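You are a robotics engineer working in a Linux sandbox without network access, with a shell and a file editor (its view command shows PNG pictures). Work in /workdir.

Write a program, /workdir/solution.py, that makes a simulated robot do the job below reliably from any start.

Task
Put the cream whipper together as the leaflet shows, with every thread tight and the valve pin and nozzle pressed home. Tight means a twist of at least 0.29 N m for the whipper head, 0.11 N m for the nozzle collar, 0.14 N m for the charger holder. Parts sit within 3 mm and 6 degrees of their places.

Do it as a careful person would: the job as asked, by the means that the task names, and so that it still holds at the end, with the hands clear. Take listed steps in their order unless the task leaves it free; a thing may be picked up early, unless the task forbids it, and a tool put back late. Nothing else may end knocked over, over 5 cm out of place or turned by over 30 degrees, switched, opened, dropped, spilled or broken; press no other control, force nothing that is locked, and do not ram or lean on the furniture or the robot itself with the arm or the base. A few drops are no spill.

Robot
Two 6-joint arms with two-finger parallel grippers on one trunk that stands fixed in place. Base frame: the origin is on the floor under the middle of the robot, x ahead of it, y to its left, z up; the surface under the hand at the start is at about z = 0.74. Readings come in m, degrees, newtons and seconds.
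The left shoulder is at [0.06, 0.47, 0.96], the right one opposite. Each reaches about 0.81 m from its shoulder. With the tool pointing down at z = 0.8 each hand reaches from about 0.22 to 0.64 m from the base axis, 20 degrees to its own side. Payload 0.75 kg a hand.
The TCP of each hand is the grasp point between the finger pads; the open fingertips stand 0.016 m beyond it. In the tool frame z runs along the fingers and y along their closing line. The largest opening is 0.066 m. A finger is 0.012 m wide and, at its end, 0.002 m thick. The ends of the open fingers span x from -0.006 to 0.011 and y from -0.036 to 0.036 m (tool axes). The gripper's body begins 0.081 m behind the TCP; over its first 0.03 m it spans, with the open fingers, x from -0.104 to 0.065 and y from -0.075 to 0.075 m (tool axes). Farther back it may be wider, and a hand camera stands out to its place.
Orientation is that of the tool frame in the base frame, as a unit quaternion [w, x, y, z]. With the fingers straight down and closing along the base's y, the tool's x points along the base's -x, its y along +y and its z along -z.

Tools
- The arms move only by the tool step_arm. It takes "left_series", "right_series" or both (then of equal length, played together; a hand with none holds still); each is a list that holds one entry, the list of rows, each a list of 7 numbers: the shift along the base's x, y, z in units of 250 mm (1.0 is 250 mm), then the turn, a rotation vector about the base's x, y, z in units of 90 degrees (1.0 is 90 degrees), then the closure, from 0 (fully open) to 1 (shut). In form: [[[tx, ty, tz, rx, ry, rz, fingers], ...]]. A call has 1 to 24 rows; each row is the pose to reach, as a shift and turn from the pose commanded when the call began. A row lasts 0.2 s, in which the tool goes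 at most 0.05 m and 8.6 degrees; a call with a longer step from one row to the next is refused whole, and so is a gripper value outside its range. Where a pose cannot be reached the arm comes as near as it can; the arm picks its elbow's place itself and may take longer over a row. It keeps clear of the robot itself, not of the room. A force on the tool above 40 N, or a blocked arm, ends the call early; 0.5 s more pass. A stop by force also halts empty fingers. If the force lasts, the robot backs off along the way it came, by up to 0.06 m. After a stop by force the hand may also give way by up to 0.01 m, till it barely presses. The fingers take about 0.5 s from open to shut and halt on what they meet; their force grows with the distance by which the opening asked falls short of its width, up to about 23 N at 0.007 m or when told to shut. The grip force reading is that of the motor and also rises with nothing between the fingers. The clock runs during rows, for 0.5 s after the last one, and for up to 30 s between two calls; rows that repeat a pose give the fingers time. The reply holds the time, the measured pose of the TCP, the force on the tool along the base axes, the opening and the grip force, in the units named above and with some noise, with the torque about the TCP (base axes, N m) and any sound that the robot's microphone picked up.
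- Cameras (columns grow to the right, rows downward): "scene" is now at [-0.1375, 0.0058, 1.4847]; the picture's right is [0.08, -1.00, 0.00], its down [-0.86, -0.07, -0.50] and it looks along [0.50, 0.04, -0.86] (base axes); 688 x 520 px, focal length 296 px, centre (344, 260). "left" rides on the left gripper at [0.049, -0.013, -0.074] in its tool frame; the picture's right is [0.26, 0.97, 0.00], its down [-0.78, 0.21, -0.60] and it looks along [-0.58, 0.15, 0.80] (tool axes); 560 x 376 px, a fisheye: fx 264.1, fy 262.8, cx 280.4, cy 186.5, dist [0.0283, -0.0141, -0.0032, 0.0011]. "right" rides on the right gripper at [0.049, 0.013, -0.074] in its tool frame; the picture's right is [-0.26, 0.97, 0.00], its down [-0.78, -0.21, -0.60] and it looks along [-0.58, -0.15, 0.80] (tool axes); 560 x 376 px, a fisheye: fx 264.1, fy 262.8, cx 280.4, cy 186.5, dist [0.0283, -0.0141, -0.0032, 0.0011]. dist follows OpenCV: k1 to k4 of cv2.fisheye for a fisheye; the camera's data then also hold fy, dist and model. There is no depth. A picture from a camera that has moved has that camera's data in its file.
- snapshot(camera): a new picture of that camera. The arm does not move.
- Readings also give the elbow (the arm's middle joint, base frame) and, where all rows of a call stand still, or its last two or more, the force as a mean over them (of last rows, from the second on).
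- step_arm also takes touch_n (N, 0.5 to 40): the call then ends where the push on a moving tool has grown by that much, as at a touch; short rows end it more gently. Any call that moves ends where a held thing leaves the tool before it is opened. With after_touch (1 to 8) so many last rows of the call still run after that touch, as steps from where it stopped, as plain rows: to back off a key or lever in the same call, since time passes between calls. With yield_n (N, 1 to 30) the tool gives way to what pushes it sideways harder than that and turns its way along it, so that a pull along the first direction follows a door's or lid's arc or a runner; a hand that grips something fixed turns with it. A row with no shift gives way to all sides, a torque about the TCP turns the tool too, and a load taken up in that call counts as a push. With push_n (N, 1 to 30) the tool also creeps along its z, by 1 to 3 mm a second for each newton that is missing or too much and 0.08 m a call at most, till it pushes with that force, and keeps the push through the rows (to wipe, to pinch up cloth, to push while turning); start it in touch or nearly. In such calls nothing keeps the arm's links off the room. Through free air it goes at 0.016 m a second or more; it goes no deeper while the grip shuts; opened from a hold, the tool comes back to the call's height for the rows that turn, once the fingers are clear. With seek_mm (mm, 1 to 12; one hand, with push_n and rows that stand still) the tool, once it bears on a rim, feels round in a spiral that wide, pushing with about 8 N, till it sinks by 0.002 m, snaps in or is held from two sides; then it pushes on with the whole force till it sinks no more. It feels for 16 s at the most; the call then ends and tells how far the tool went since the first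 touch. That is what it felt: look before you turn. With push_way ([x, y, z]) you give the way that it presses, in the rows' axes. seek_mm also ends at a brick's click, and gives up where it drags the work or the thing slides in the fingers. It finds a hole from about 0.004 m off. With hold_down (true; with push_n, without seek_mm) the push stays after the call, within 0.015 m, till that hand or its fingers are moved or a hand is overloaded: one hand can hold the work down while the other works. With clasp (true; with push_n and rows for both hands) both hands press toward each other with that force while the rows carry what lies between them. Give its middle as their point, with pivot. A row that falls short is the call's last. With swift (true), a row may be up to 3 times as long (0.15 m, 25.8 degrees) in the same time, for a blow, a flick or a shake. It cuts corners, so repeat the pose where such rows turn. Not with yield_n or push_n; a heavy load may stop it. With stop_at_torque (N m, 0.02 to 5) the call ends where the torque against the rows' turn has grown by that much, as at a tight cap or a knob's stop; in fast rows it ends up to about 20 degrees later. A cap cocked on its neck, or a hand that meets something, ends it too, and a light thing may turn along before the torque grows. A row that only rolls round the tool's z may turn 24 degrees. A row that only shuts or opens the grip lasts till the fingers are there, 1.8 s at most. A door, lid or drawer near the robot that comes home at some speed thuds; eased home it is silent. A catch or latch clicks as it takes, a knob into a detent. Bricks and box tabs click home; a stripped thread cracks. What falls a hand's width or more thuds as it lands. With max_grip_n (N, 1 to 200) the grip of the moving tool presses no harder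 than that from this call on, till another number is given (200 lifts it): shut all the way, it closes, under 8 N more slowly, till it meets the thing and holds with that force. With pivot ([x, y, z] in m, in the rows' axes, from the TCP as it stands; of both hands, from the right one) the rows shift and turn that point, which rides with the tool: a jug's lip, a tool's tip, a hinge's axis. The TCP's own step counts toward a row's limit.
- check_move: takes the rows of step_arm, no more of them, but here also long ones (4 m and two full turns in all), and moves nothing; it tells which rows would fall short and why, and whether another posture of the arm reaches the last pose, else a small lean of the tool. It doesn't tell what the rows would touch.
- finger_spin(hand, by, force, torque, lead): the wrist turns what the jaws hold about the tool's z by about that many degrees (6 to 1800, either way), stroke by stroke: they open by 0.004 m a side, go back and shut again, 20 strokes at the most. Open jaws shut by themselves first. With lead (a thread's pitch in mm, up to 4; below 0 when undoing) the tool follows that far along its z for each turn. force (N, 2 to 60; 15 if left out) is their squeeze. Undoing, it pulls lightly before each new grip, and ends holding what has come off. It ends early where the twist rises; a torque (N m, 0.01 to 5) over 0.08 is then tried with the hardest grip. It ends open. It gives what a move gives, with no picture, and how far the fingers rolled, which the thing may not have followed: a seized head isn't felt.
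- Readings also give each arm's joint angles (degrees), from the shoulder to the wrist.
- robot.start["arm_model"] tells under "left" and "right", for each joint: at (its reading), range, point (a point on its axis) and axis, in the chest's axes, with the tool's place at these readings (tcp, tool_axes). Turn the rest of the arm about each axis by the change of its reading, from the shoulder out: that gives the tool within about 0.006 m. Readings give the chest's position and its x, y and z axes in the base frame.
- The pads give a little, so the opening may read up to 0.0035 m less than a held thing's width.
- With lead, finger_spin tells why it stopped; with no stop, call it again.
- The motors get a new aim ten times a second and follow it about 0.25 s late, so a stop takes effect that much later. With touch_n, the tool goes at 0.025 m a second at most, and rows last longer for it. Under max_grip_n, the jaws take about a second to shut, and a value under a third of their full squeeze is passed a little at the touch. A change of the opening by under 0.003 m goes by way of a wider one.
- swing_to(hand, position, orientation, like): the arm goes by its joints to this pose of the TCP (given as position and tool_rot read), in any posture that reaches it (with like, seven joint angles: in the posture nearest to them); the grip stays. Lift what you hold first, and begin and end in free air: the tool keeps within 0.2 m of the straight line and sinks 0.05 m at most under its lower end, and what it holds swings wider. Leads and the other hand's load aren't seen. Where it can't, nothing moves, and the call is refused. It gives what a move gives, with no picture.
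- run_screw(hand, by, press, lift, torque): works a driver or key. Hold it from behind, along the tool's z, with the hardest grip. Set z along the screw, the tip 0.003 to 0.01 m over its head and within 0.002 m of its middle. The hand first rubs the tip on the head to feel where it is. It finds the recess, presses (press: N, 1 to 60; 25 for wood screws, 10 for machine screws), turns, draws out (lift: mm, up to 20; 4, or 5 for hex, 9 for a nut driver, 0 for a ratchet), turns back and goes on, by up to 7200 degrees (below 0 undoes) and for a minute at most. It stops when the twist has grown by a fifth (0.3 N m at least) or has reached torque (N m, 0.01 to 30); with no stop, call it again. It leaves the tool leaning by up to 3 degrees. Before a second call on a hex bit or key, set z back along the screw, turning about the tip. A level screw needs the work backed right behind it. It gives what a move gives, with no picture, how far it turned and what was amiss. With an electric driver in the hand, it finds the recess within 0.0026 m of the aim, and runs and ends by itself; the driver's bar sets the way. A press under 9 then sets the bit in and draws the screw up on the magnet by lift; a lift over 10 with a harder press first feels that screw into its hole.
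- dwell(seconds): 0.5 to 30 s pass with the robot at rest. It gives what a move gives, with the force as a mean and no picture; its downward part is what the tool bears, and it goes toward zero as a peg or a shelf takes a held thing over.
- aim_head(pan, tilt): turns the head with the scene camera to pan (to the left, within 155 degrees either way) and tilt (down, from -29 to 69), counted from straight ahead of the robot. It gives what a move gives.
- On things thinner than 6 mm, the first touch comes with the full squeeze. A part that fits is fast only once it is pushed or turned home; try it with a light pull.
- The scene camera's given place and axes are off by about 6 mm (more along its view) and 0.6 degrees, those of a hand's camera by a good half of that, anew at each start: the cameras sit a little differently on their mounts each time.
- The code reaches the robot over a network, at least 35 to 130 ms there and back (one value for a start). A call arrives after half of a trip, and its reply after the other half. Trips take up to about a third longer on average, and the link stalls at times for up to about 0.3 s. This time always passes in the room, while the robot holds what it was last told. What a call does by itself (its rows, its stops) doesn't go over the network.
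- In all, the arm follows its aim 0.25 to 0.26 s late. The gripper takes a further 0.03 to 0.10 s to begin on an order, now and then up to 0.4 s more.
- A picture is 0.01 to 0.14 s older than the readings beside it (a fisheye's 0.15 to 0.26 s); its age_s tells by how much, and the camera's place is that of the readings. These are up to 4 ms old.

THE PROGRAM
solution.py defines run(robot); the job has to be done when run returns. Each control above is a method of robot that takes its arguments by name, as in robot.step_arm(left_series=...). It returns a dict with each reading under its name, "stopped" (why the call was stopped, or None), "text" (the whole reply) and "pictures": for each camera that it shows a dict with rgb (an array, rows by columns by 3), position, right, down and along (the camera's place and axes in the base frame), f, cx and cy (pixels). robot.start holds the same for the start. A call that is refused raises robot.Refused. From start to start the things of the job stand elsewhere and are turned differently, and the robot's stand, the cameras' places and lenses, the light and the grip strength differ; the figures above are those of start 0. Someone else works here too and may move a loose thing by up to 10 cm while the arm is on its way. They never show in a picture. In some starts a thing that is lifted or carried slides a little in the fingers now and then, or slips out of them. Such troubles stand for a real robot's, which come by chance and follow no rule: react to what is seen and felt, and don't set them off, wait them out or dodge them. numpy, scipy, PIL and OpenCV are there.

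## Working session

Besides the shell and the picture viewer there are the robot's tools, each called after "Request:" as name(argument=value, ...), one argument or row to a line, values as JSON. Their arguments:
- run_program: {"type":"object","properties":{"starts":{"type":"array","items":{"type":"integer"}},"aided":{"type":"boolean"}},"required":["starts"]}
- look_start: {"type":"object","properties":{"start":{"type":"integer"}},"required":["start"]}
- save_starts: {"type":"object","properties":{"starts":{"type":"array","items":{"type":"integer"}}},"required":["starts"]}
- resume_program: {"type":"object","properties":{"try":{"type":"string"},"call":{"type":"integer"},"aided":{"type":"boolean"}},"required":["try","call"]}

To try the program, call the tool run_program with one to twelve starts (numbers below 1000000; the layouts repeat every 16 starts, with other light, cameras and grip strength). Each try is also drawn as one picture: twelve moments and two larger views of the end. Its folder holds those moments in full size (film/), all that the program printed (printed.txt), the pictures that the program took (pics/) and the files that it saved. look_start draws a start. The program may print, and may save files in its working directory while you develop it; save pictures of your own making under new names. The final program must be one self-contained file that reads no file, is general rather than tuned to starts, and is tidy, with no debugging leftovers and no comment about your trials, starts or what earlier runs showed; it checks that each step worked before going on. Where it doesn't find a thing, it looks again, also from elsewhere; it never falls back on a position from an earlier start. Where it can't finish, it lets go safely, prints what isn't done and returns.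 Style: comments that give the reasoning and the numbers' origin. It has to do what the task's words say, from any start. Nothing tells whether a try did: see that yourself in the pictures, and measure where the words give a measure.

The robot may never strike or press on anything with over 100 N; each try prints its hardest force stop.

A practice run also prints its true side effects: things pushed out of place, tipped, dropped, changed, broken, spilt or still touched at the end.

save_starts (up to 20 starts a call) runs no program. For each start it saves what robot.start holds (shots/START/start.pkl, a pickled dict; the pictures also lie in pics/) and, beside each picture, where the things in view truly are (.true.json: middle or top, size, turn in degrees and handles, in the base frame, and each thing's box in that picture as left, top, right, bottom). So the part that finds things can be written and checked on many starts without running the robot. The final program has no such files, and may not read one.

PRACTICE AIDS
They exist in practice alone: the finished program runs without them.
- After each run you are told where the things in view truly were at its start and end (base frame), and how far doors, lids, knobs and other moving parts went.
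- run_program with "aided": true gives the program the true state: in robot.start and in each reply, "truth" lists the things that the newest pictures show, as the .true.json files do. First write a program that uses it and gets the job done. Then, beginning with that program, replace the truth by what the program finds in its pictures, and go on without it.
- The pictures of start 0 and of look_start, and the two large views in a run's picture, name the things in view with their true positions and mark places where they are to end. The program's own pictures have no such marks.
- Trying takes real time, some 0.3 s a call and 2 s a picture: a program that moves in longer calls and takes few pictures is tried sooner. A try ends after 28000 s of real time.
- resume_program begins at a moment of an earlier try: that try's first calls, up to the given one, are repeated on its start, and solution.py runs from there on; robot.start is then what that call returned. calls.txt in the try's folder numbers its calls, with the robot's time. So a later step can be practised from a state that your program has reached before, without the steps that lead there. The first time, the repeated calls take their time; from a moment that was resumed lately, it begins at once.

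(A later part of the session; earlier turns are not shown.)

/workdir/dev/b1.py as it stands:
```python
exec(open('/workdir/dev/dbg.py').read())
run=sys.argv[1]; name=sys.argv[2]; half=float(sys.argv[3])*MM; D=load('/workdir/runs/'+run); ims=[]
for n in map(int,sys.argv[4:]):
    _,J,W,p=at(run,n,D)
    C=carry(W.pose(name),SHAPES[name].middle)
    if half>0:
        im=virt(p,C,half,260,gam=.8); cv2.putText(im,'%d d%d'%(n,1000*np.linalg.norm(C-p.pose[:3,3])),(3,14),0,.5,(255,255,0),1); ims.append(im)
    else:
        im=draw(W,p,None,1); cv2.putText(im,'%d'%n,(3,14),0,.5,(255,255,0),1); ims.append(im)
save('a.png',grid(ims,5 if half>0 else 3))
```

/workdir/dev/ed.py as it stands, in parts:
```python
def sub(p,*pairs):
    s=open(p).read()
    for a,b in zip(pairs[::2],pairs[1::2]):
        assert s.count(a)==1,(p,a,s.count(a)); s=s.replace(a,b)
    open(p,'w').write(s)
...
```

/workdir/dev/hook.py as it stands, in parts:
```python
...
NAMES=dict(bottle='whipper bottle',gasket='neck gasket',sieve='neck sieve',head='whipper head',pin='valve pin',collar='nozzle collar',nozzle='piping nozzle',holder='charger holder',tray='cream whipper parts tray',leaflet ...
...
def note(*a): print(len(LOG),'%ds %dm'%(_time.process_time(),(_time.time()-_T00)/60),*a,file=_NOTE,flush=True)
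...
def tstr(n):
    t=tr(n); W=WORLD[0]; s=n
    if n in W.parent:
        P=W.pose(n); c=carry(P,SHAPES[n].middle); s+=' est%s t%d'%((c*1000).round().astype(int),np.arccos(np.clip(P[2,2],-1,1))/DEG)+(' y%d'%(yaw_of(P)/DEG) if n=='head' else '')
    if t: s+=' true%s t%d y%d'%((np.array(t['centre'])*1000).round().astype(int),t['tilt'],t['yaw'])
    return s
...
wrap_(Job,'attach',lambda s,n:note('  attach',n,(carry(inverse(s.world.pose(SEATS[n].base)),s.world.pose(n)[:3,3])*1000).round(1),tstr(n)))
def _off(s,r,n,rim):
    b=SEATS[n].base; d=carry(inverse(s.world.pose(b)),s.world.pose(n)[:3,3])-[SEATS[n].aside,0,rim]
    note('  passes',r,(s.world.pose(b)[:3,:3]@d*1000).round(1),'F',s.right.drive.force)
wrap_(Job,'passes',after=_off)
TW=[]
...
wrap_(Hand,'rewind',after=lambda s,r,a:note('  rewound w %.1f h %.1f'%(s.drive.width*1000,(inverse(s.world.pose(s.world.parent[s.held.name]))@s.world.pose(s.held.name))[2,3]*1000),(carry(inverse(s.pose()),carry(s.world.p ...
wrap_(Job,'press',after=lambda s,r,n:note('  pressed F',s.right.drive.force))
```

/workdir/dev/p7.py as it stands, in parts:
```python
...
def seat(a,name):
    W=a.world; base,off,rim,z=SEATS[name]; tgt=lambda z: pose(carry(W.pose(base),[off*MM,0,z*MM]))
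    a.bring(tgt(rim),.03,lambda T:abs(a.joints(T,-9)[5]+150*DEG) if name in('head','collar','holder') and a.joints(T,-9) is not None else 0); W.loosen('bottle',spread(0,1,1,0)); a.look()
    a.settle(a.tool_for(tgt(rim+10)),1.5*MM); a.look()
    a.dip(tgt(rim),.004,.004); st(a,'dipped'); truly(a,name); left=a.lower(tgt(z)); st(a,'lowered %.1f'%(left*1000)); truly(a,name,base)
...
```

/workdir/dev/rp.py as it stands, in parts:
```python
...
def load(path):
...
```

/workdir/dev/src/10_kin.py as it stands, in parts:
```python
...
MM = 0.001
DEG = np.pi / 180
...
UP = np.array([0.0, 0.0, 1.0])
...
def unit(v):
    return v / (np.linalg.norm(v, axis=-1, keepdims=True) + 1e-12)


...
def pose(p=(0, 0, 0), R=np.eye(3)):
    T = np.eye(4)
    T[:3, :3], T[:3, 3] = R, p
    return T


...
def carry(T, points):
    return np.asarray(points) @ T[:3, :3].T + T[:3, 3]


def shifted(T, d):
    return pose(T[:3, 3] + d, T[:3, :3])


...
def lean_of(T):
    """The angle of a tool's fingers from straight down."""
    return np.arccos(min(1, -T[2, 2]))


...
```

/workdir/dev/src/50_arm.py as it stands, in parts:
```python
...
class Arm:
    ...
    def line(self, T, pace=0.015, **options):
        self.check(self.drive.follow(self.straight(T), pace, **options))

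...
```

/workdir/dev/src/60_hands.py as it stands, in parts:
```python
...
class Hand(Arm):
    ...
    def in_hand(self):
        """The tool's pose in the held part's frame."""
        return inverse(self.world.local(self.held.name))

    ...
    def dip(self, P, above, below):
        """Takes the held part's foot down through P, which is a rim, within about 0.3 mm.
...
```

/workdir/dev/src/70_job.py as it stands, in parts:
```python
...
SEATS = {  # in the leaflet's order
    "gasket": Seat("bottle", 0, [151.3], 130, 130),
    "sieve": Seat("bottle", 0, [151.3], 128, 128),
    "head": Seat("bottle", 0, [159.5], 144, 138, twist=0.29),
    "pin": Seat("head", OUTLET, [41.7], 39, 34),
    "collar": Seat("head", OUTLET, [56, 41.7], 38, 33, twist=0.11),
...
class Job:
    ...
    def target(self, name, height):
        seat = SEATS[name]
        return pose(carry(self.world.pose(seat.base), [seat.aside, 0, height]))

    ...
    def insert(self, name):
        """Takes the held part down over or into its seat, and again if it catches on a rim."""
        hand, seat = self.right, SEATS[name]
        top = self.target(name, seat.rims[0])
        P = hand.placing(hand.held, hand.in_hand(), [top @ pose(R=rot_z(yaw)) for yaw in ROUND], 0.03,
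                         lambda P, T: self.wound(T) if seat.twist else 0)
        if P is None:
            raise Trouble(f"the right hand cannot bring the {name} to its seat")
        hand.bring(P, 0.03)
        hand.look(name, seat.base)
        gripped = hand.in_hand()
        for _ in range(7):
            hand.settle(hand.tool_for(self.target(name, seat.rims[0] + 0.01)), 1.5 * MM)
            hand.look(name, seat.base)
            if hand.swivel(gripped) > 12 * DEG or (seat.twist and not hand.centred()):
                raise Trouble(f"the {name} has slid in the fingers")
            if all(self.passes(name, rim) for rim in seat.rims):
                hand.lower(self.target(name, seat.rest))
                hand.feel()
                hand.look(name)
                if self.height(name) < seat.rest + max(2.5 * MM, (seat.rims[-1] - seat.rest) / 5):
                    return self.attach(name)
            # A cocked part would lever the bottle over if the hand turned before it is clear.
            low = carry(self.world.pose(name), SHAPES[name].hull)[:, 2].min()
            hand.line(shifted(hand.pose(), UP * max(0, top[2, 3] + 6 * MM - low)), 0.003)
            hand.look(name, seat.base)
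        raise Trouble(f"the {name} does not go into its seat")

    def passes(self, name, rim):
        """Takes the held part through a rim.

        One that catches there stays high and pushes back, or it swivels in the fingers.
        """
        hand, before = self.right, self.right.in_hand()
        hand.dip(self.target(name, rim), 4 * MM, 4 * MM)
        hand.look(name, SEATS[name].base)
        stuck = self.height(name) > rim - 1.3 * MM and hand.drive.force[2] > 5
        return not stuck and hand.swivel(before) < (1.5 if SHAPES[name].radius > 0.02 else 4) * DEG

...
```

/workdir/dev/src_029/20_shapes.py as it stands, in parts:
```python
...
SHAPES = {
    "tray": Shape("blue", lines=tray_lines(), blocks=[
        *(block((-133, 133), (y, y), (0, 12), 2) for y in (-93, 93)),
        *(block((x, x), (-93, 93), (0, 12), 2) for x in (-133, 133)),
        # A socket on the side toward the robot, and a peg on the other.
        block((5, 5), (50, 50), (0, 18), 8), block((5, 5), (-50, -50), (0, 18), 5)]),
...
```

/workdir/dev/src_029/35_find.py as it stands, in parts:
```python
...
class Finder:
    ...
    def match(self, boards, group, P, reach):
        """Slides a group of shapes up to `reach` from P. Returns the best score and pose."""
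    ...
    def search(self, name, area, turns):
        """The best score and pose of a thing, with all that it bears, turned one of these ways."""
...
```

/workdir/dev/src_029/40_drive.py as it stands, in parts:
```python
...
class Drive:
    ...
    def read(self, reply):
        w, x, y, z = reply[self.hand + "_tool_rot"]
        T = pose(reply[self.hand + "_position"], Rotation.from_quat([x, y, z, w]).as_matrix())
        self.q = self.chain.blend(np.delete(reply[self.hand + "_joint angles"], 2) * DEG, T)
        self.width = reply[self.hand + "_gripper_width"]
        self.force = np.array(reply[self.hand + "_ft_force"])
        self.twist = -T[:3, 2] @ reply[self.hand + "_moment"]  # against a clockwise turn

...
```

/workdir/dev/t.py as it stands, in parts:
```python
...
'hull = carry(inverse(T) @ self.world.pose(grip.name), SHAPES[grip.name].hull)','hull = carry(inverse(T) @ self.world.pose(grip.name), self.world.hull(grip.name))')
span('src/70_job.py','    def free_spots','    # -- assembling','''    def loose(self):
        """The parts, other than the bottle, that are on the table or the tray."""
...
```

```bash
cd /workdir/dev; export OMP_NUM_THREADS=1 OPENBLAS_NUM_THREADS=1; python3 c1.py 029 028 > /tmp/c1.txt; python3 - <<'E'
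import re,collections
d=collections.defaultdict(list)
for l in open('/tmp/c1.txt'):
    m=re.match(r'(\w+) (\d+) (\d+) (\w+) +(\S+) +(\S+) +(\S+) +(\S+) sw(\S+) t(\S+)',l)
    if m: d[m[1]].append('%s:%s/%s/%s'%(m[2],m[7].rstrip('.'),m[8].rstrip('.'),m[9]))
for k,v in d.items(): print(k,' '.join(v))
E
```

```text
gasket 48:-0/5.9/0.5 49:-4.2/-0.7/0.2 51:-3.5/0.7/0.1 52:-1.2/7.2/7.1 52:0.2/7.5/2.7 53:-5.9/1.1/0.3 54:-3.6/1.9/0.7 55:-3.7/-0.1/0.5 56:-3/2.7/0.6 57:-4.5/0.3/0.1 58:-3.8/1/0.3 59:-4.9/-0.3/0.2 60:-3/1.4/0.6 61:-5.9/-0.5/0.1 62:-0.9/2.1/0.3 63:-3.4/2/0.6 64:-2.4/1.1/0.1 66:-0.8/4.3/0.3 69:-0.7/6.8/1.8 71:-2.7/2.8/0.3 72:-2.4/1.9/0.1 73:-0.1/5.9/0.5 74:-4.8/-0.5/0.4 75:-3.5/2.2/0.1
sieve 48:-3.1/1.9/0.2 49:-2.8/-0.8/0.1 51:-4.2/1.3/0.2 52:-4/0.7/0.6 53:-3.6/2.7/0.0 54:-5.2/-1.2/0.4 55:-1.9/1.4/0.3 56:-4.3/0.2/0.2 57:-3.1/2/0.1 58:-1.5/2.1/0.2 59:-3.9/1.8/0.1 60:-4.1/0.6/0.1 61:-3.3/0.6/0.1 62:-4.5/1.1/0.4 63:-6.4/-0.3/0.1 64:-4/0.1/0.0 66:-4.5/-1.9/0.2 71:-4.4/1.6/0.2 72:-4.4/-0.3/0.4 73:-1.2/2.4/0.4 74:-5.2/0.6/0.0 75:-4.9/-0.5/0.4
head 48:-0.2/0.6/0.4 49:-5.1/-0.2/0.3 51:-3.2/0.6/0.1 52:-3.2/0/0.1 53:-4.2/-2/0.1 54:-1/0/0.1 55:-3.7/-1.1/0.1 56:-3.4/1.1/0.0 57:-5/-1.5/0.1 58:-1.9/1.2/0.1 59:-3.3/0.2/0.0 60:-0.8/1.2/0.3 61:-3.5/-0.9/0.1 62:-3.5/-0.3/0.2 63:-4.5/-0.6/0.1 64:-4.5/-0.8/0.2 66:-4.2/0.3/0.1 71:-2.9/0.2/0.3 72:-3.1/-1.1/0.1 73:-5.4/-1.7/0.6 74:-0.9/-0.9/0.1
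pin 48:-3.6/1.2/2.0 49:-2.3/3.3/0.1 51:-3.2/1.5/0.9 52:-3.4/4.4/3.0 53:-3.3/3.2/0.1 54:-1.2/3/0.4 57:-1.4/2.5/0.0 58:-3.4/4.2/0.2 59:-1.7/3/1.1 60:-2.5/3.8/0.4 61:-2.3/0.2/1.2 62:-2/4.4/0.4 63:0.4/6.8/1.0 64:-2.5/-1.1/0.7 66:-1.4/3.5/0.3 71:-3/1.5/0.2 72:-3.5/1.9/0.3 73:-1.7/3.1/0.1 74:-0.4/2.1/0.7
collar 48:-2.1/1.1/0.1 48:-4.2/-0.4/1.0 49:-6.2/-1.2/0.1 49:0.3/8.4/2.0 51:-3/1.4/0.0 51:-4.5/2.7/0.9 52:-3.8/0.2/0.1 52:-3.1/1.9/0.1 53:-4.1/1.2/0.1 53:-4.1/-0.5/0.5 54:-2.1/1.6/0.1 54:-2.4/-0.5/0.1 57:-2.1/2.3/0.0 57:-2.9/0.1/0.0 58:-1.4/2.7/0.1 58:-4.3/0.1/0.2 59:-3.7/2.4/0.2 59:-4.7/4/0.7 62:-5.2/-1.2/0.1 62:-3.9/1.2/0.2 63:-4.3/0.9/0.2 63:-2.9/2.6/0.2 64:-3.3/1.4/0.1 64:0.1/1.3/0.2 66:-3/2.1/0.2 66:-3.5/0/0.2 71:-6.3/0.3/0.1 71:-4.8/3.7/0.5 72:-3.6/1/0.1 72:-4.1/0.9/0.2 73:-2.4/1.4/0.1 73:-2.9/0.5/0.1 74:-0.1/2.7/0.2 74:-0.7/0.8/0.1
nozzle 48:-2.9/2.4/0.3 49:-2.2/2.1/0.1 51:-2.7/0.6/2.1 52:-1.4/4.3/0.1 54:-3.1/2/0.3 57:-3.5/-0.9/0.9 58:-2.5/1.1/0.2 58:-1.5/1.6/0.1 59:-3.1/2/0.1 62:-3.7/3.7/0.1 63:-1.6/3.7/0.0 64:-3.3/4.4/0.9 66:-1.5/1.8/0.1 66:-2.1/3.5/0.0 71:-2.6/1.1/0.1 72:-2.5/2.9/0.2 73:-2.1/2.4/0.3 74:-2.4/1.8/0.1
holder 48:-2.8/1.4/0.2 49:-3/3.2/0.1 51:-3/-0.5/0.1 52:-2.7/1.3/0.1 54:-5/-1.9/0.3 57:-3.9/0.4/0.2 58:-4.5/-3.3/0.2 59:-3.3/1.6/0.1 62:-3.9/1/0.1 63:-5.6/-1.9/0.9 64:-5.4/-1.2/1.6 66:-2.7/1.9/0.1 71:-3.4/2.3/0.2 72:-4.6/1.4/0.1 73:-5.4/-3.5/0.3 74:-3.7/4.1/0.1
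```

```bash
cd /workdir/dev; export OMP_NUM_THREADS=1 OPENBLAS_NUM_THREADS=1; cat > /tmp/g1.py <<'E'
exec(open('/workdir/dev/dbg.py').read())
import re
name=sys.argv[1]; base=SEATS[name].base
for d in sorted(sum([glob.glob('/workdir/runs/%s_start*'%r) for r in sys.argv[2:]],[])):
    lines=open(d+'/notes.txt').read().split('\n'); cur=None; D=None
    for l in lines:
        m=re.search(r'===== (\w+)',l)
        if m: cur=m[1]
        m=re.match(r'(\d+) .*passes (\w+) \[(.*?)\] F \[(.*?)\]',l)
        if m and cur==name:
            D=D or pickle.load(open(d+'/log.pkl','rb')); n=int(m[1])-1; L=D['log']
            T={}
            for e in L[:n+1]:
                for t in e['r'].get('truth') or []: T[t['name']]=t
            r=[e['r'] for e in L[:n+1] if 'right_tool_rot' in e['r']][-1]; w,x,y,z=r['right_tool_rot']; R=Rotation.from_quat([x,y,z,w]).as_matrix()
            ax=unit(R[:,0]*[1,1,0]); ay=unit(R[:,1]*[1,1,0]); e=np.array(m[3].split(),float); F=np.array(m[4].split(),float)
            t=(np.array(T[NAMES[name]]['centre'])-T[NAMES[base]]['centre'])*1000
            print(d[-2:],'lean %2d'%(lean_of(pose(R=R))/DEG),'est tool xy %5.1f %5.1f z %5.1f'%(e@ax,e@ay,e[2]),'| true %5.1f %5.1f z %d'%(t@ax,t@ay,t[2]),'t',T[NAMES[name]]['tilt'],'| F %5.1f %5.1f %5.1f'%(F@ax,F@ay,F[2]))
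E
python3 /tmp/g1.py gasket 028 029
```

```text
48 lean  1 est tool xy  -0.6  -0.3 z  -0.0 | true  -0.7  -0.7 z 79 t 180 | F   6.3   1.2   5.9
49 lean  5 est tool xy   0.7  -0.3 z  -4.2 | true   0.3  -1.4 z 75 t 2 | F   4.8   1.1  -0.7
51 lean  2 est tool xy   0.2  -0.1 z  -3.5 | true  -0.8  -0.7 z 76 t 1 | F   2.3  -0.5   0.7
52 lean 13 est tool xy  -1.1   0.4 z  -1.2 | true  -1.4  -0.1 z 76 t 8 | F   1.1   0.8   7.2
52 lean 22 est tool xy  -1.4   0.2 z   0.2 | true  -2.1  -0.9 z 78 t 4 | F   0.4   1.1   7.5
53 lean 17 est tool xy  -0.3  -0.6 z  -5.9 | true  -1.0   0.1 z 76 t 2 | F  -1.7  -1.3   1.1
54 lean  1 est tool xy   0.1  -0.2 z  -3.6 | true  -0.7  -0.7 z 76 t 1 | F  -0.8  -0.1   1.9
55 lean  3 est tool xy   0.4  -0.0 z  -3.7 | true   0.0   0.0 z 76 t 178 | F   2.3   0.3  -0.1
56 lean  0 est tool xy  -0.2  -0.1 z  -3.0 | true  -0.7  -0.7 z 76 t 179 | F   1.0  -0.6   2.7
57 lean  7 est tool xy   0.9  -0.0 z  -4.5 | true   0.6  -0.8 z 75 t 1 | F   5.7  -0.3   0.3
58 lean  5 est tool xy   0.1   0.1 z  -3.8 | true  -0.7  -0.7 z 75 t 1 | F   2.3   0.0   1.0
59 lean  2 est tool xy  -0.5  -0.7 z  -4.9 | true  -1.0  -0.0 z 75 t 2 | F  -2.2  -2.1  -0.3
60 lean  1 est tool xy   0.2  -0.1 z  -3.0 | true   0.0   0.0 z 77 t 1 | F  -0.7   0.4   1.4
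61 lean 10 est tool xy   0.7  -1.1 z  -5.9 | true   0.5  -0.9 z 73 t 1 | F   5.4  -1.9  -0.5
62 lean  1 est tool xy   0.1  -0.2 z  -0.9 | true  -0.8  -0.6 z 79 t 1 | F  -0.4  -0.6   2.1
63 lean  1 est tool xy   0.1  -0.0 z  -3.4 | true   0.0   0.0 z 76 t 0 | F   0.0   0.6   2.0
64 lean  0 est tool xy   0.1  -0.3 z  -2.4 | true   0.0  -1.4 z 77 t 1 | F   3.0   0.3   1.1
66 lean  2 est tool xy  -0.3  -0.2 z  -0.8 | true  -0.7  -0.7 z 78 t 1 | F   0.2   1.4   4.3
69 lean 16 est tool xy  -1.3  -0.6 z  -0.7 | true  -2.0  -0.9 z 79 t 3 | F   4.5  -0.8   6.8
71 lean  3 est tool xy   0.4   0.1 z  -2.7 | true   0.0   0.0 z 76 t 2 | F   0.7  -0.4   2.8
72 lean  1 est tool xy  -0.2   0.3 z  -2.4 | true  -0.2   1.0 z 78 t 2 | F  -0.1   1.0   1.9
73 lean 18 est tool xy  -0.9  -0.1 z  -0.1 | true  -1.4   0.2 z 79 t 1 | F   2.4  -0.5   5.9
74 lean  5 est tool xy  -0.4  -0.7 z  -4.8 | true  -0.2  -1.0 z 75 t 1 | F   3.6  -4.2  -0.5
75 lean  2 est tool xy   0.1  -0.2 z  -3.5 | true   0.0   0.0 z 76 t 1 | F  -1.9  -1.0   2.2
```

```bash
cd /workdir/dev; export OMP_NUM_THREADS=1 OPENBLAS_NUM_THREADS=1; for n in sieve head; do python3 /tmp/g1.py $n 028 029 | awk -v n=$n '{gsub(/lean +/,"lean");} {dx+=$12-$6; dy+=$13-$7; s=s sprintf(" %s:%s(%.1f,%.1f)",$1,$2,$6,$7); k++} END{print n,dx/k,dy/k,s}'; done; python3 /tmp/g1.py sieve 028 | head -2;  python3 b1.py 029_start69 gasket 45 $(grep -B3 "passes" ../runs/029_start69/notes.txt | head -3 | awk '{print $1}'); grep -B3 "passes" ../runs/029_start69/notes.txt | head -4
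```

```text
sieve -0.236364 0.0136364  48:lean0(-0.2,-0.9) 49:lean4(1.2,0.4) 51:lean1(-0.3,-0.1) 52:lean11(-0.5,-0.6) 53:lean14(0.5,-1.0) 54:lean0(1.0,-0.4) 55:lean2(0.8,-0.5) 56:lean0(0.5,-0.1) 57:lean7(0.1,-0.6) 58:lean5(1.8,-0.1) 59:lean12(0.2,0.6) 60:lean0(0.3,0.4) 61:lean11(-0.6,0.6) 62:lean2(0.1,-0.9) 63:lean2(0.4,-1.3) 64:lean0(-0.7,0.1) 66:lean2(0.9,-0.1) 71:lean3(-1.0,0.0) 72:lean2(0.1,0.1) 73:lean7(-0.4,0.2) 74:lean5(0.8,0.4) 75:lean13(-0.1,-0.4)
head 0.333333 -0.361905  48:lean0(-2.5,1.0) 49:lean4(0.7,0.5) 51:lean2(0.1,-0.5) 52:lean2(0.6,-0.6) 53:lean1(-1.8,1.2) 54:lean1(0.1,0.0) 55:lean3(-0.8,0.7) 56:lean1(0.0,0.1) 57:lean7(-0.4,0.8) 58:lean5(0.0,-0.1) 59:lean2(-0.4,-0.9) 60:lean1(0.6,-0.6) 61:lean3(-0.2,-0.3) 62:lean2(-1.0,0.1) 63:lean1(-0.1,1.0) 64:lean1(-0.1,-0.1) 66:lean2(-1.1,-1.3) 71:lean2(-0.1,0.0) 72:lean1(-1.3,0.0) 73:lean7(-0.4,-0.5) 74:lean5(-0.1,0.9)
48 lean  0 est tool xy  -0.2  -0.9 z  -3.1 | true  -0.7  -0.7 z 88 t 1 | F   2.6  -0.2   1.9
49 lean  4 est tool xy   1.2   0.4 z  -2.8 | true   1.0  -0.3 z 88 t 1 | F   4.4   2.3  -0.8
93 57s 6m   look r *gas 0.82 *bot 0.89 hea 0.79 col 0.98 pin 0.97 hol 0.85 tra 1.00
95 58s 6m   look r *gas 0.84 *bot 0.90 hea 0.77 col 0.92 pin 0.97 hol 0.76 tra 0.93
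106 59s 7m   look r *gas 0.85 *bot 0.83 hea 0.75 col 0.96 noz 0.90 pin 0.89 hol 0.88 tra 0.89
106 59s 7m   passes True [ 1.3  0.6 -0.7] F [-2.2 -4.   6.8]
```

View /workdir/pics/a.png

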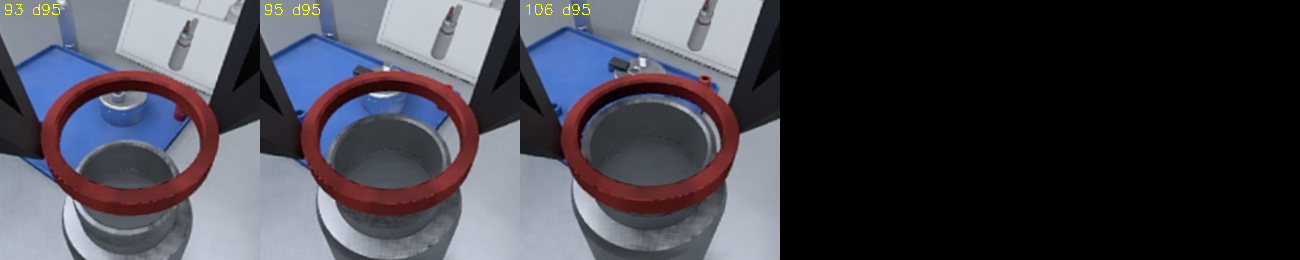

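```bash
cd /workdir/dev; export OMP_NUM_THREADS=1 OPENBLAS_NUM_THREADS=1; cat > /tmp/e2.py <<'E'
from ed import *
sub('src/70_job.py',
'''        gripped = hand.in_hand()
''','''        gripped = hand.in_hand()
        # The gasket, with 1 mm of play, looks 0.4 mm nearer to the camera than it is.
        lead = 0.4 * MM * (name == "gasket") * hand.pose()[:3, 0] * [1, 1, 0]
''',
'if all(self.passes(name, rim) for rim in seat.rims):','if all(self.passes(name, rim, lead) for rim in seat.rims):',
'''            # A cocked part would lever the bottle over if the hand turned before it is clear.
            low = carry(self.world.pose(name), SHAPES[name].hull)[:, 2].min()
            hand.line(shifted(hand.pose(), UP * max(0, top[2, 3] + 6 * MM - low)), 0.003)
''','''            # The same move would miss much the same way again, so the next one aims against that.
            P, top = self.world.pose(name), self.target(name, seat.rims[0])
            miss = (carry(P, hand.held.middle) - top[:3, 3]) * [1, 1, 0]
            lead = np.clip(lead - 0.6 * miss, -1.5 * MM, 1.5 * MM)
            # A cocked part would lever the bottle over if the hand turned before it is clear.
            low = carry(P, SHAPES[name].hull)[:, 2].min()
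            hand.line(shifted(hand.pose(), UP * max(0, top[2, 3] + 6 * MM - low)), 0.003)
''',
'def passes(self, name, rim):','def passes(self, name, rim, lead):',
'hand.dip(self.target(name, rim), 4 * MM, 4 * MM)','hand.dip(shifted(self.target(name, rim), lead), 4 * MM, 4 * MM)')
sub('hook.py','def _off(s,r,n,rim):','def _off(s,r,n,rim,lead):',"'F',s.right.drive.force)\nwrap_(Job,'passes'","'F',s.right.drive.force,'lead',lead*1000,tstr(n).split('true')[-1])\nwrap_(Job,'passes'",
"note('  pressed F',s.right.drive.force)","note('  pressed',r,'F',s.right.drive.force)")
E
PYTHONPATH=. python3 /tmp/e2.py; sed -n '/def insert/,/def attach/p' src/70_job.py; python3 /tmp/pd.py 2>&1 | grep -v "^   ->" | cut -c1-110 | head -14
(python3 dry.py plain 1 0 1 2 3 4 5 6 7 > /tmp/d1.txt 2>&1 &  python3 dry.py plain 1 8 9 10 11 12 13 14 15 > /tmp/d2.txt 2>&1; wait); cat /tmp/d1.txt /tmp/d2.txt | cut -c1-170
```

```text
    def insert(self, name):
        """Takes the held part down over or into its seat, and again if it catches on a rim."""
        hand, seat = self.right, SEATS[name]
        top = self.target(name, seat.rims[0])
        P = hand.placing(hand.held, hand.in_hand(), [top @ pose(R=rot_z(yaw)) for yaw in ROUND], 0.03,
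                         lambda P, T: self.wound(T) if seat.twist else 0)
        if P is None:
            raise Trouble(f"the right hand cannot bring the {name} to its seat")
        hand.bring(P, 0.03)
        hand.look(name, seat.base)
        gripped = hand.in_hand()
        # The gasket, with 1 mm of play, looks 0.4 mm nearer to the camera than it is.
        lead = 0.4 * MM * (name == "gasket") * hand.pose()[:3, 0] * [1, 1, 0]
        for _ in range(7):
            hand.settle(hand.tool_for(self.target(name, seat.rims[0] + 0.01)), 1.5 * MM)
            hand.look(name, seat.base)
            if hand.swivel(gripped) > 12 * DEG or (seat.twist and not hand.centred()):
                raise Trouble(f"the {name} has slid in the fingers")
            if all(self.passes(name, rim, lead) for rim in seat.rims):
                hand.lower(self.target(name, seat.rest))
                hand.feel()
                hand.look(name)
                if self.height(name) < seat.rest + max(2.5 * MM, (seat.rims[-1] - seat.rest) / 5):
                    return self.attach(name)
            # The same move would miss much the same way again, so the next one aims against that.
            P, top = self.world.pose(name), self.target(name, seat.rims[0])
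            miss = (carry(P, hand.held.middle) - top[:3, 3]) * [1, 1, 0]
            lead = np.clip(lead - 0.6 * miss, -1.5 * MM, 1.5 * MM)
            # A cocked part would lever the bottle over if the hand turned before it is clear.
            low = carry(P, SHAPES[name].hull)[:, 2].min()
            hand.line(shifted(hand.pose(), UP * max(0, top[2, 3] + 6 * MM - low)), 0.003)
            hand.look(name, seat.base)
        raise Trouble(f"the {name} does not go into its seat")

    def passes(self, name, rim, lead):
        """Takes the held part through a rim.

        One that catches there stays high and pushes back, or it swivels in the fingers.
        """
        hand, before = self.right, self.right.in_hand()
        hand.dip(shifted(self.target(name, rim), lead), 4 * MM, 4 * MM)
        hand.look(name, SEATS[name].base)
        stuck = self.height(name) > rim - 1.3 * MM and hand.drive.force[2] > 5
        return not stuck and hand.swivel(before) < (1.5 if SHAPES[name].radius > 0.02 else 4) * DEG

    def attach(self, name):
029_start60 359 [-0.4  0.  26.6] [ 0. -0. -1.] sd [0.7  1.   2.   0.29 0.45 0.  ]
   n 64 shown 16 found 15 hits 14 hh 0.7 share 0.97
029_start60 361 [-3.3 -0.2 28.6] [ 0.09  0.   -1.  ] sd [0.78 1.22 1.99 0.63 0.38 0.94]
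   n 65 shown 19 found 17 hits 15 hh 0.2 share 0.89
029_start60 363 [-3.1  0.1 25.1] [ 0.21  0.01 -0.98] sd [0.78 1.08 1.99 0.56 0.39 0.93]
   n 68 shown 20 found 15 hits 14 hh 0.6 share 0.80
029_start61 356 [ 5.   0.  26.1] [-0.26 -0.   -0.97] sd [0.7  1.   2.   0.28 0.47 0.08]
   n 67 shown 18 found 18 hits 17 hh 2.0 share 1.04
029_start61 358 [ 4.1  0.1 27.3] [-0.31 -0.01 -0.95] sd [0.71 1.11 1.8  0.58 0.29 0.94]
   n 69 shown 20 found 20 hits 19 hh 0.0 share 1.05
029_start61 361 [ 0.6 -0.1 27.4] [-0.08 -0.   -1.  ] sd [0.79 1.26 1.98 0.59 0.35 0.87]
   n 66 shown 17 found 12 hits 10 hh 0.2 share 0.69
028_start52 355 [-0.3 -0.  27.1] [-0.  0. -1.] sd [0.7  1.   2.   0.29 0.45 0.  ]
   n 69 shown 20 found 20 hits 18 hh 0.7 share 1.00
0  ok | h26/7 bot h81/56 gas [ 0.4  -0.15] h40/42 sie h36/32 hea h25/3 pinL h26/3 pin h39/12 col h40/38 hol | 52s deck 22
1  ok | h165/45 gas [ 0.34 -0.13] h39/22 sie h95/25 hea h42/53 col h26/12 hol | 46s deck 10
2  ok | h39/24 bot h44/19 gas [ 0.34 -0.15] h42/22 sie h25/6 col | 25s deck 22
3  ok | [ 0.31 -0.19] h42/16 sie h43/22 pin h44/45 col h53/16 noz h52/16 hol | 17s deck 2
4  ok | h33/18 bot h41/14 gas h40/20 gas [ 0.35 -0.18] h42/41 col h40/29 noz | 19s deck 14
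5  ok | h25/13 bot h42/16 gas [ 0.32 -0.06] h54/29 sie h62/23 hea h25/3 col h32/14 noz h39/20 noz h44/27 hol h43/34 hol | 39s deck 39
6  ok | h40/35 gas [ 0.34 -0.12] h40/42 sie h61/16 col h40/27 noz h43/41 hol | 27s deck 27
7  ok | h25/5 bot h76/35 gas [ 0.32 -0.19] h41/26 col h43/30 hol | 25s deck 22
8  ok | h25/3 bot h44/17 gas h40/11 gas h79/29 gas [ 0.33 -0.19] h44/28 sie h185/40 hea h25/8 hol | 31s deck 40
9  ok | h25/3 bot h42/19 gas [ 0.42 -0.14] h45/49 sie h25/7 hea h39/18 hea h42/37 pin | 32s deck 10
10  ok | h42/50 gas [ 0.43 -0.15] h48/35 sie h41/34 hea h40/32 pin h58/21 col h40/35 noz h26/20 hol | 37s deck 33
11  ok | h31/14 bot h78/35 gas h39/18 gas [ 0.34 -0.18] h40/21 hol h39/25 hea h25/20 pinL h33/4 pin h25/28 noz | 36s deck 26
12  ok | h25/6 bot h84/20 gas [ 0.37 -0.14] h43/23 hea | 28s deck 10
13  ok | h50/53 gas [ 0.33 -0.08] h48/34 sie h42/17 hea h136/42 hea h37/27 pin h25/8 noz h48/30 hol | 37s deck 12
14  ok | h58/26 bot h76/40 gas [ 0.29 -0.2 ] h39/37 sie h43/21 hea h39/13 col h37/39 hol | 28s deck 12
15  ok | h26/6 bot h43/15 gas h145/33 gas [ 0.37 -0.17] h40/22 sie h75/24 sie h67/22 hea h40/13 col h44/46 hol | 38s deck 9
```

```bash
cd /workdir/dev; awk 'length>100{print FILENAME":"FNR": "$0}' src/*.py; python3 -m pyflakes --version 2>&1 | head -1; cat src/*.py > /tmp/all.py; python3 - <<'E'
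import re,ast
s=open('/tmp/all.py').read(); t=ast.parse(s)
names=[n.name for n in ast.walk(t) if isinstance(n,(ast.FunctionDef,ast.ClassDef))]+[x.id for n in t.body if isinstance(n,ast.Assign) for tt in n.targets for x in ast.walk(tt) if isinstance(x,ast.Name)]
print([n for n in names if len(re.findall(r'\b'+n+r'\b',s))<2])
E
```

```text
src/20_shapes.py:183:         (23.5, 129.5, "s"), (23.5, 151.3, "c"), (21.9, 151.3, "c"), (21.9, 100, ""), (0, 100, "")])]),
src/25_picture.py:53:                 "brass": np.where(red > 0, (blue < -0.2) & (red < -2 * blue), (blue < 0) & (red < -0.2)),
src/25_picture.py:62:         twice = np.arctan2(np.atleast_3d(2 * dx * dy).sum(2), np.atleast_3d(dx * dx - dy * dy).sum(2))
src/25_picture.py:65:         return np.array([np.uint8(4 * cv2.distanceTransform(layer, cv2.DIST_L2, 5).clip(0, 63) + 0.5)
src/30_world.py:162:         own, camera = (np.concatenate([np.cross((points - origin[:3, 3])[:, None], slope), slope], -1)
src/30_world.py:249:             if "scene" not in self.base or not np.allclose(self.base["scene"], picture.pose, atol=0.002):
src/35_find.py:55:             layer = picture.direction(np.einsum("pck,pk->pc", slopes, tangents @ T[:3, :3].T)[:, ::-1] * [1, -1])
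src/35_find.py:68:         """The tiles of this area with a spot round which most views show edges of the right colour."""
src/35_find.py:70:         spots = tiles[:, None] + sheet((-2, 2), (-2, 2), (0, 0), 1) * TILE / 5 + UP * min(shape.radius, shape.height / 2)
src/35_find.py:84:         return world.group(world.riders(name), name) if name in world.parent else [(SHAPES[name], pose())]
src/35_find.py:112:             carry(T, corners * (half + [rounding, rounding, 0])) for T, half, rounding in shape.blocks]
src/35_find.py:148:             cv2.morphologyEx(np.uint8(self.pictures[0].colours["blue"]), cv2.MORPH_OPEN, np.ones((3, 3))))
src/35_find.py:162:                         for spot in spots for turn in range(-114, -65, 4)), key=lambda found: found[0])
src/35_find.py:173:         across = picture.gaps(picture.edges, uv, picture.normals(carry(self.table, points), np.eye(3)[1]))
src/40_drive.py:128:         return self.play(np.linspace(self.aim, aim, 1 + int(np.ceil(abs(angle) / pace)))[1:], **options)
src/50_arm.py:32:                   (SHAPES[name].bulges if gripped in (name, world.parent[name]) else SHAPES[name].blocks)]
src/50_arm.py:97:             # The robot guards its deck by its own readings, so both they and the truth must clear it.
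src/50_arm.py:99:             deck = np.linalg.norm(np.maximum(np.array([true, placed(q)])[..., ::2] - DECK, 0), axis=2)
src/50_arm.py:121:                 if gap(q) < min(margin, *(least - abs(least) / 5 - MM + 0.15 * np.linalg.norm(here - end)
src/60_hands.py:51:             world.loosen(name, times * np.array([0.2 * DEG, DEG, 0.5 * DEG, MM, 0.1 * MM, MM]), pads)
src/60_hands.py:65:             if max(shares[part] for part in world.riders(name)) < FITS and not self.regain(picture, name):
src/60_hands.py:83:         options = [(0.15 * (a != 0) + abs(a) / 400, pads @ pose(R=rot_y(a * DEG)) @ inverse(pads) @ local)
src/60_hands.py:158:                 options.append((2 * lean_of(T) + 0.5 * narrow + 0.6 * tried + cost(T), T, back, way))
src/60_hands.py:332:         gap = self.clearance(Room(self.world, self.hand, self.world.riders("bottle") + list(gone)), OPEN)
src/70_job.py:97:         world.unseen = SHAPES["bottle"].height + 0.04 * ("head" in stack) + 0.06 * ("collar" in stack)
src/70_job.py:102:         finder.identify(["bottle"] + loose, ((self.front + 0.035, self.front + 0.47), (-0.6, 0.5)), last)
src/70_job.py:192:                       way, inverse(P) @ T, spot) for way, T in tools for k, spot in enumerate(reached)]
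src/70_job.py:218:             elif gain > (0.15 if "head" in self.loose() else 9.1) and self.relocate("bottle", spots):
src/70_job.py:262:         P = hand.placing(hand.held, hand.in_hand(), [top @ pose(R=rot_z(yaw)) for yaw in ROUND], 0.03,
src/70_job.py:342:             stop = drive.roll(min(90 * DEG, ROLL - 20 * DEG - drive.q[5]), 4 * DEG, stop_at_torque=limit)
src/70_job.py:357:         while np.mean(twists[-3:]) < 1.6 * asked + 0.03 and drive.q[5] < ROLL + 5 * DEG and len(twists) < 36:
src/70_job.py:427:                 self.set_down(hand, self.reached(hand, self.spots(name), 20) + self.reached(hand, free), TILTS)
python3.13: No module named pyflakes
['run']
```

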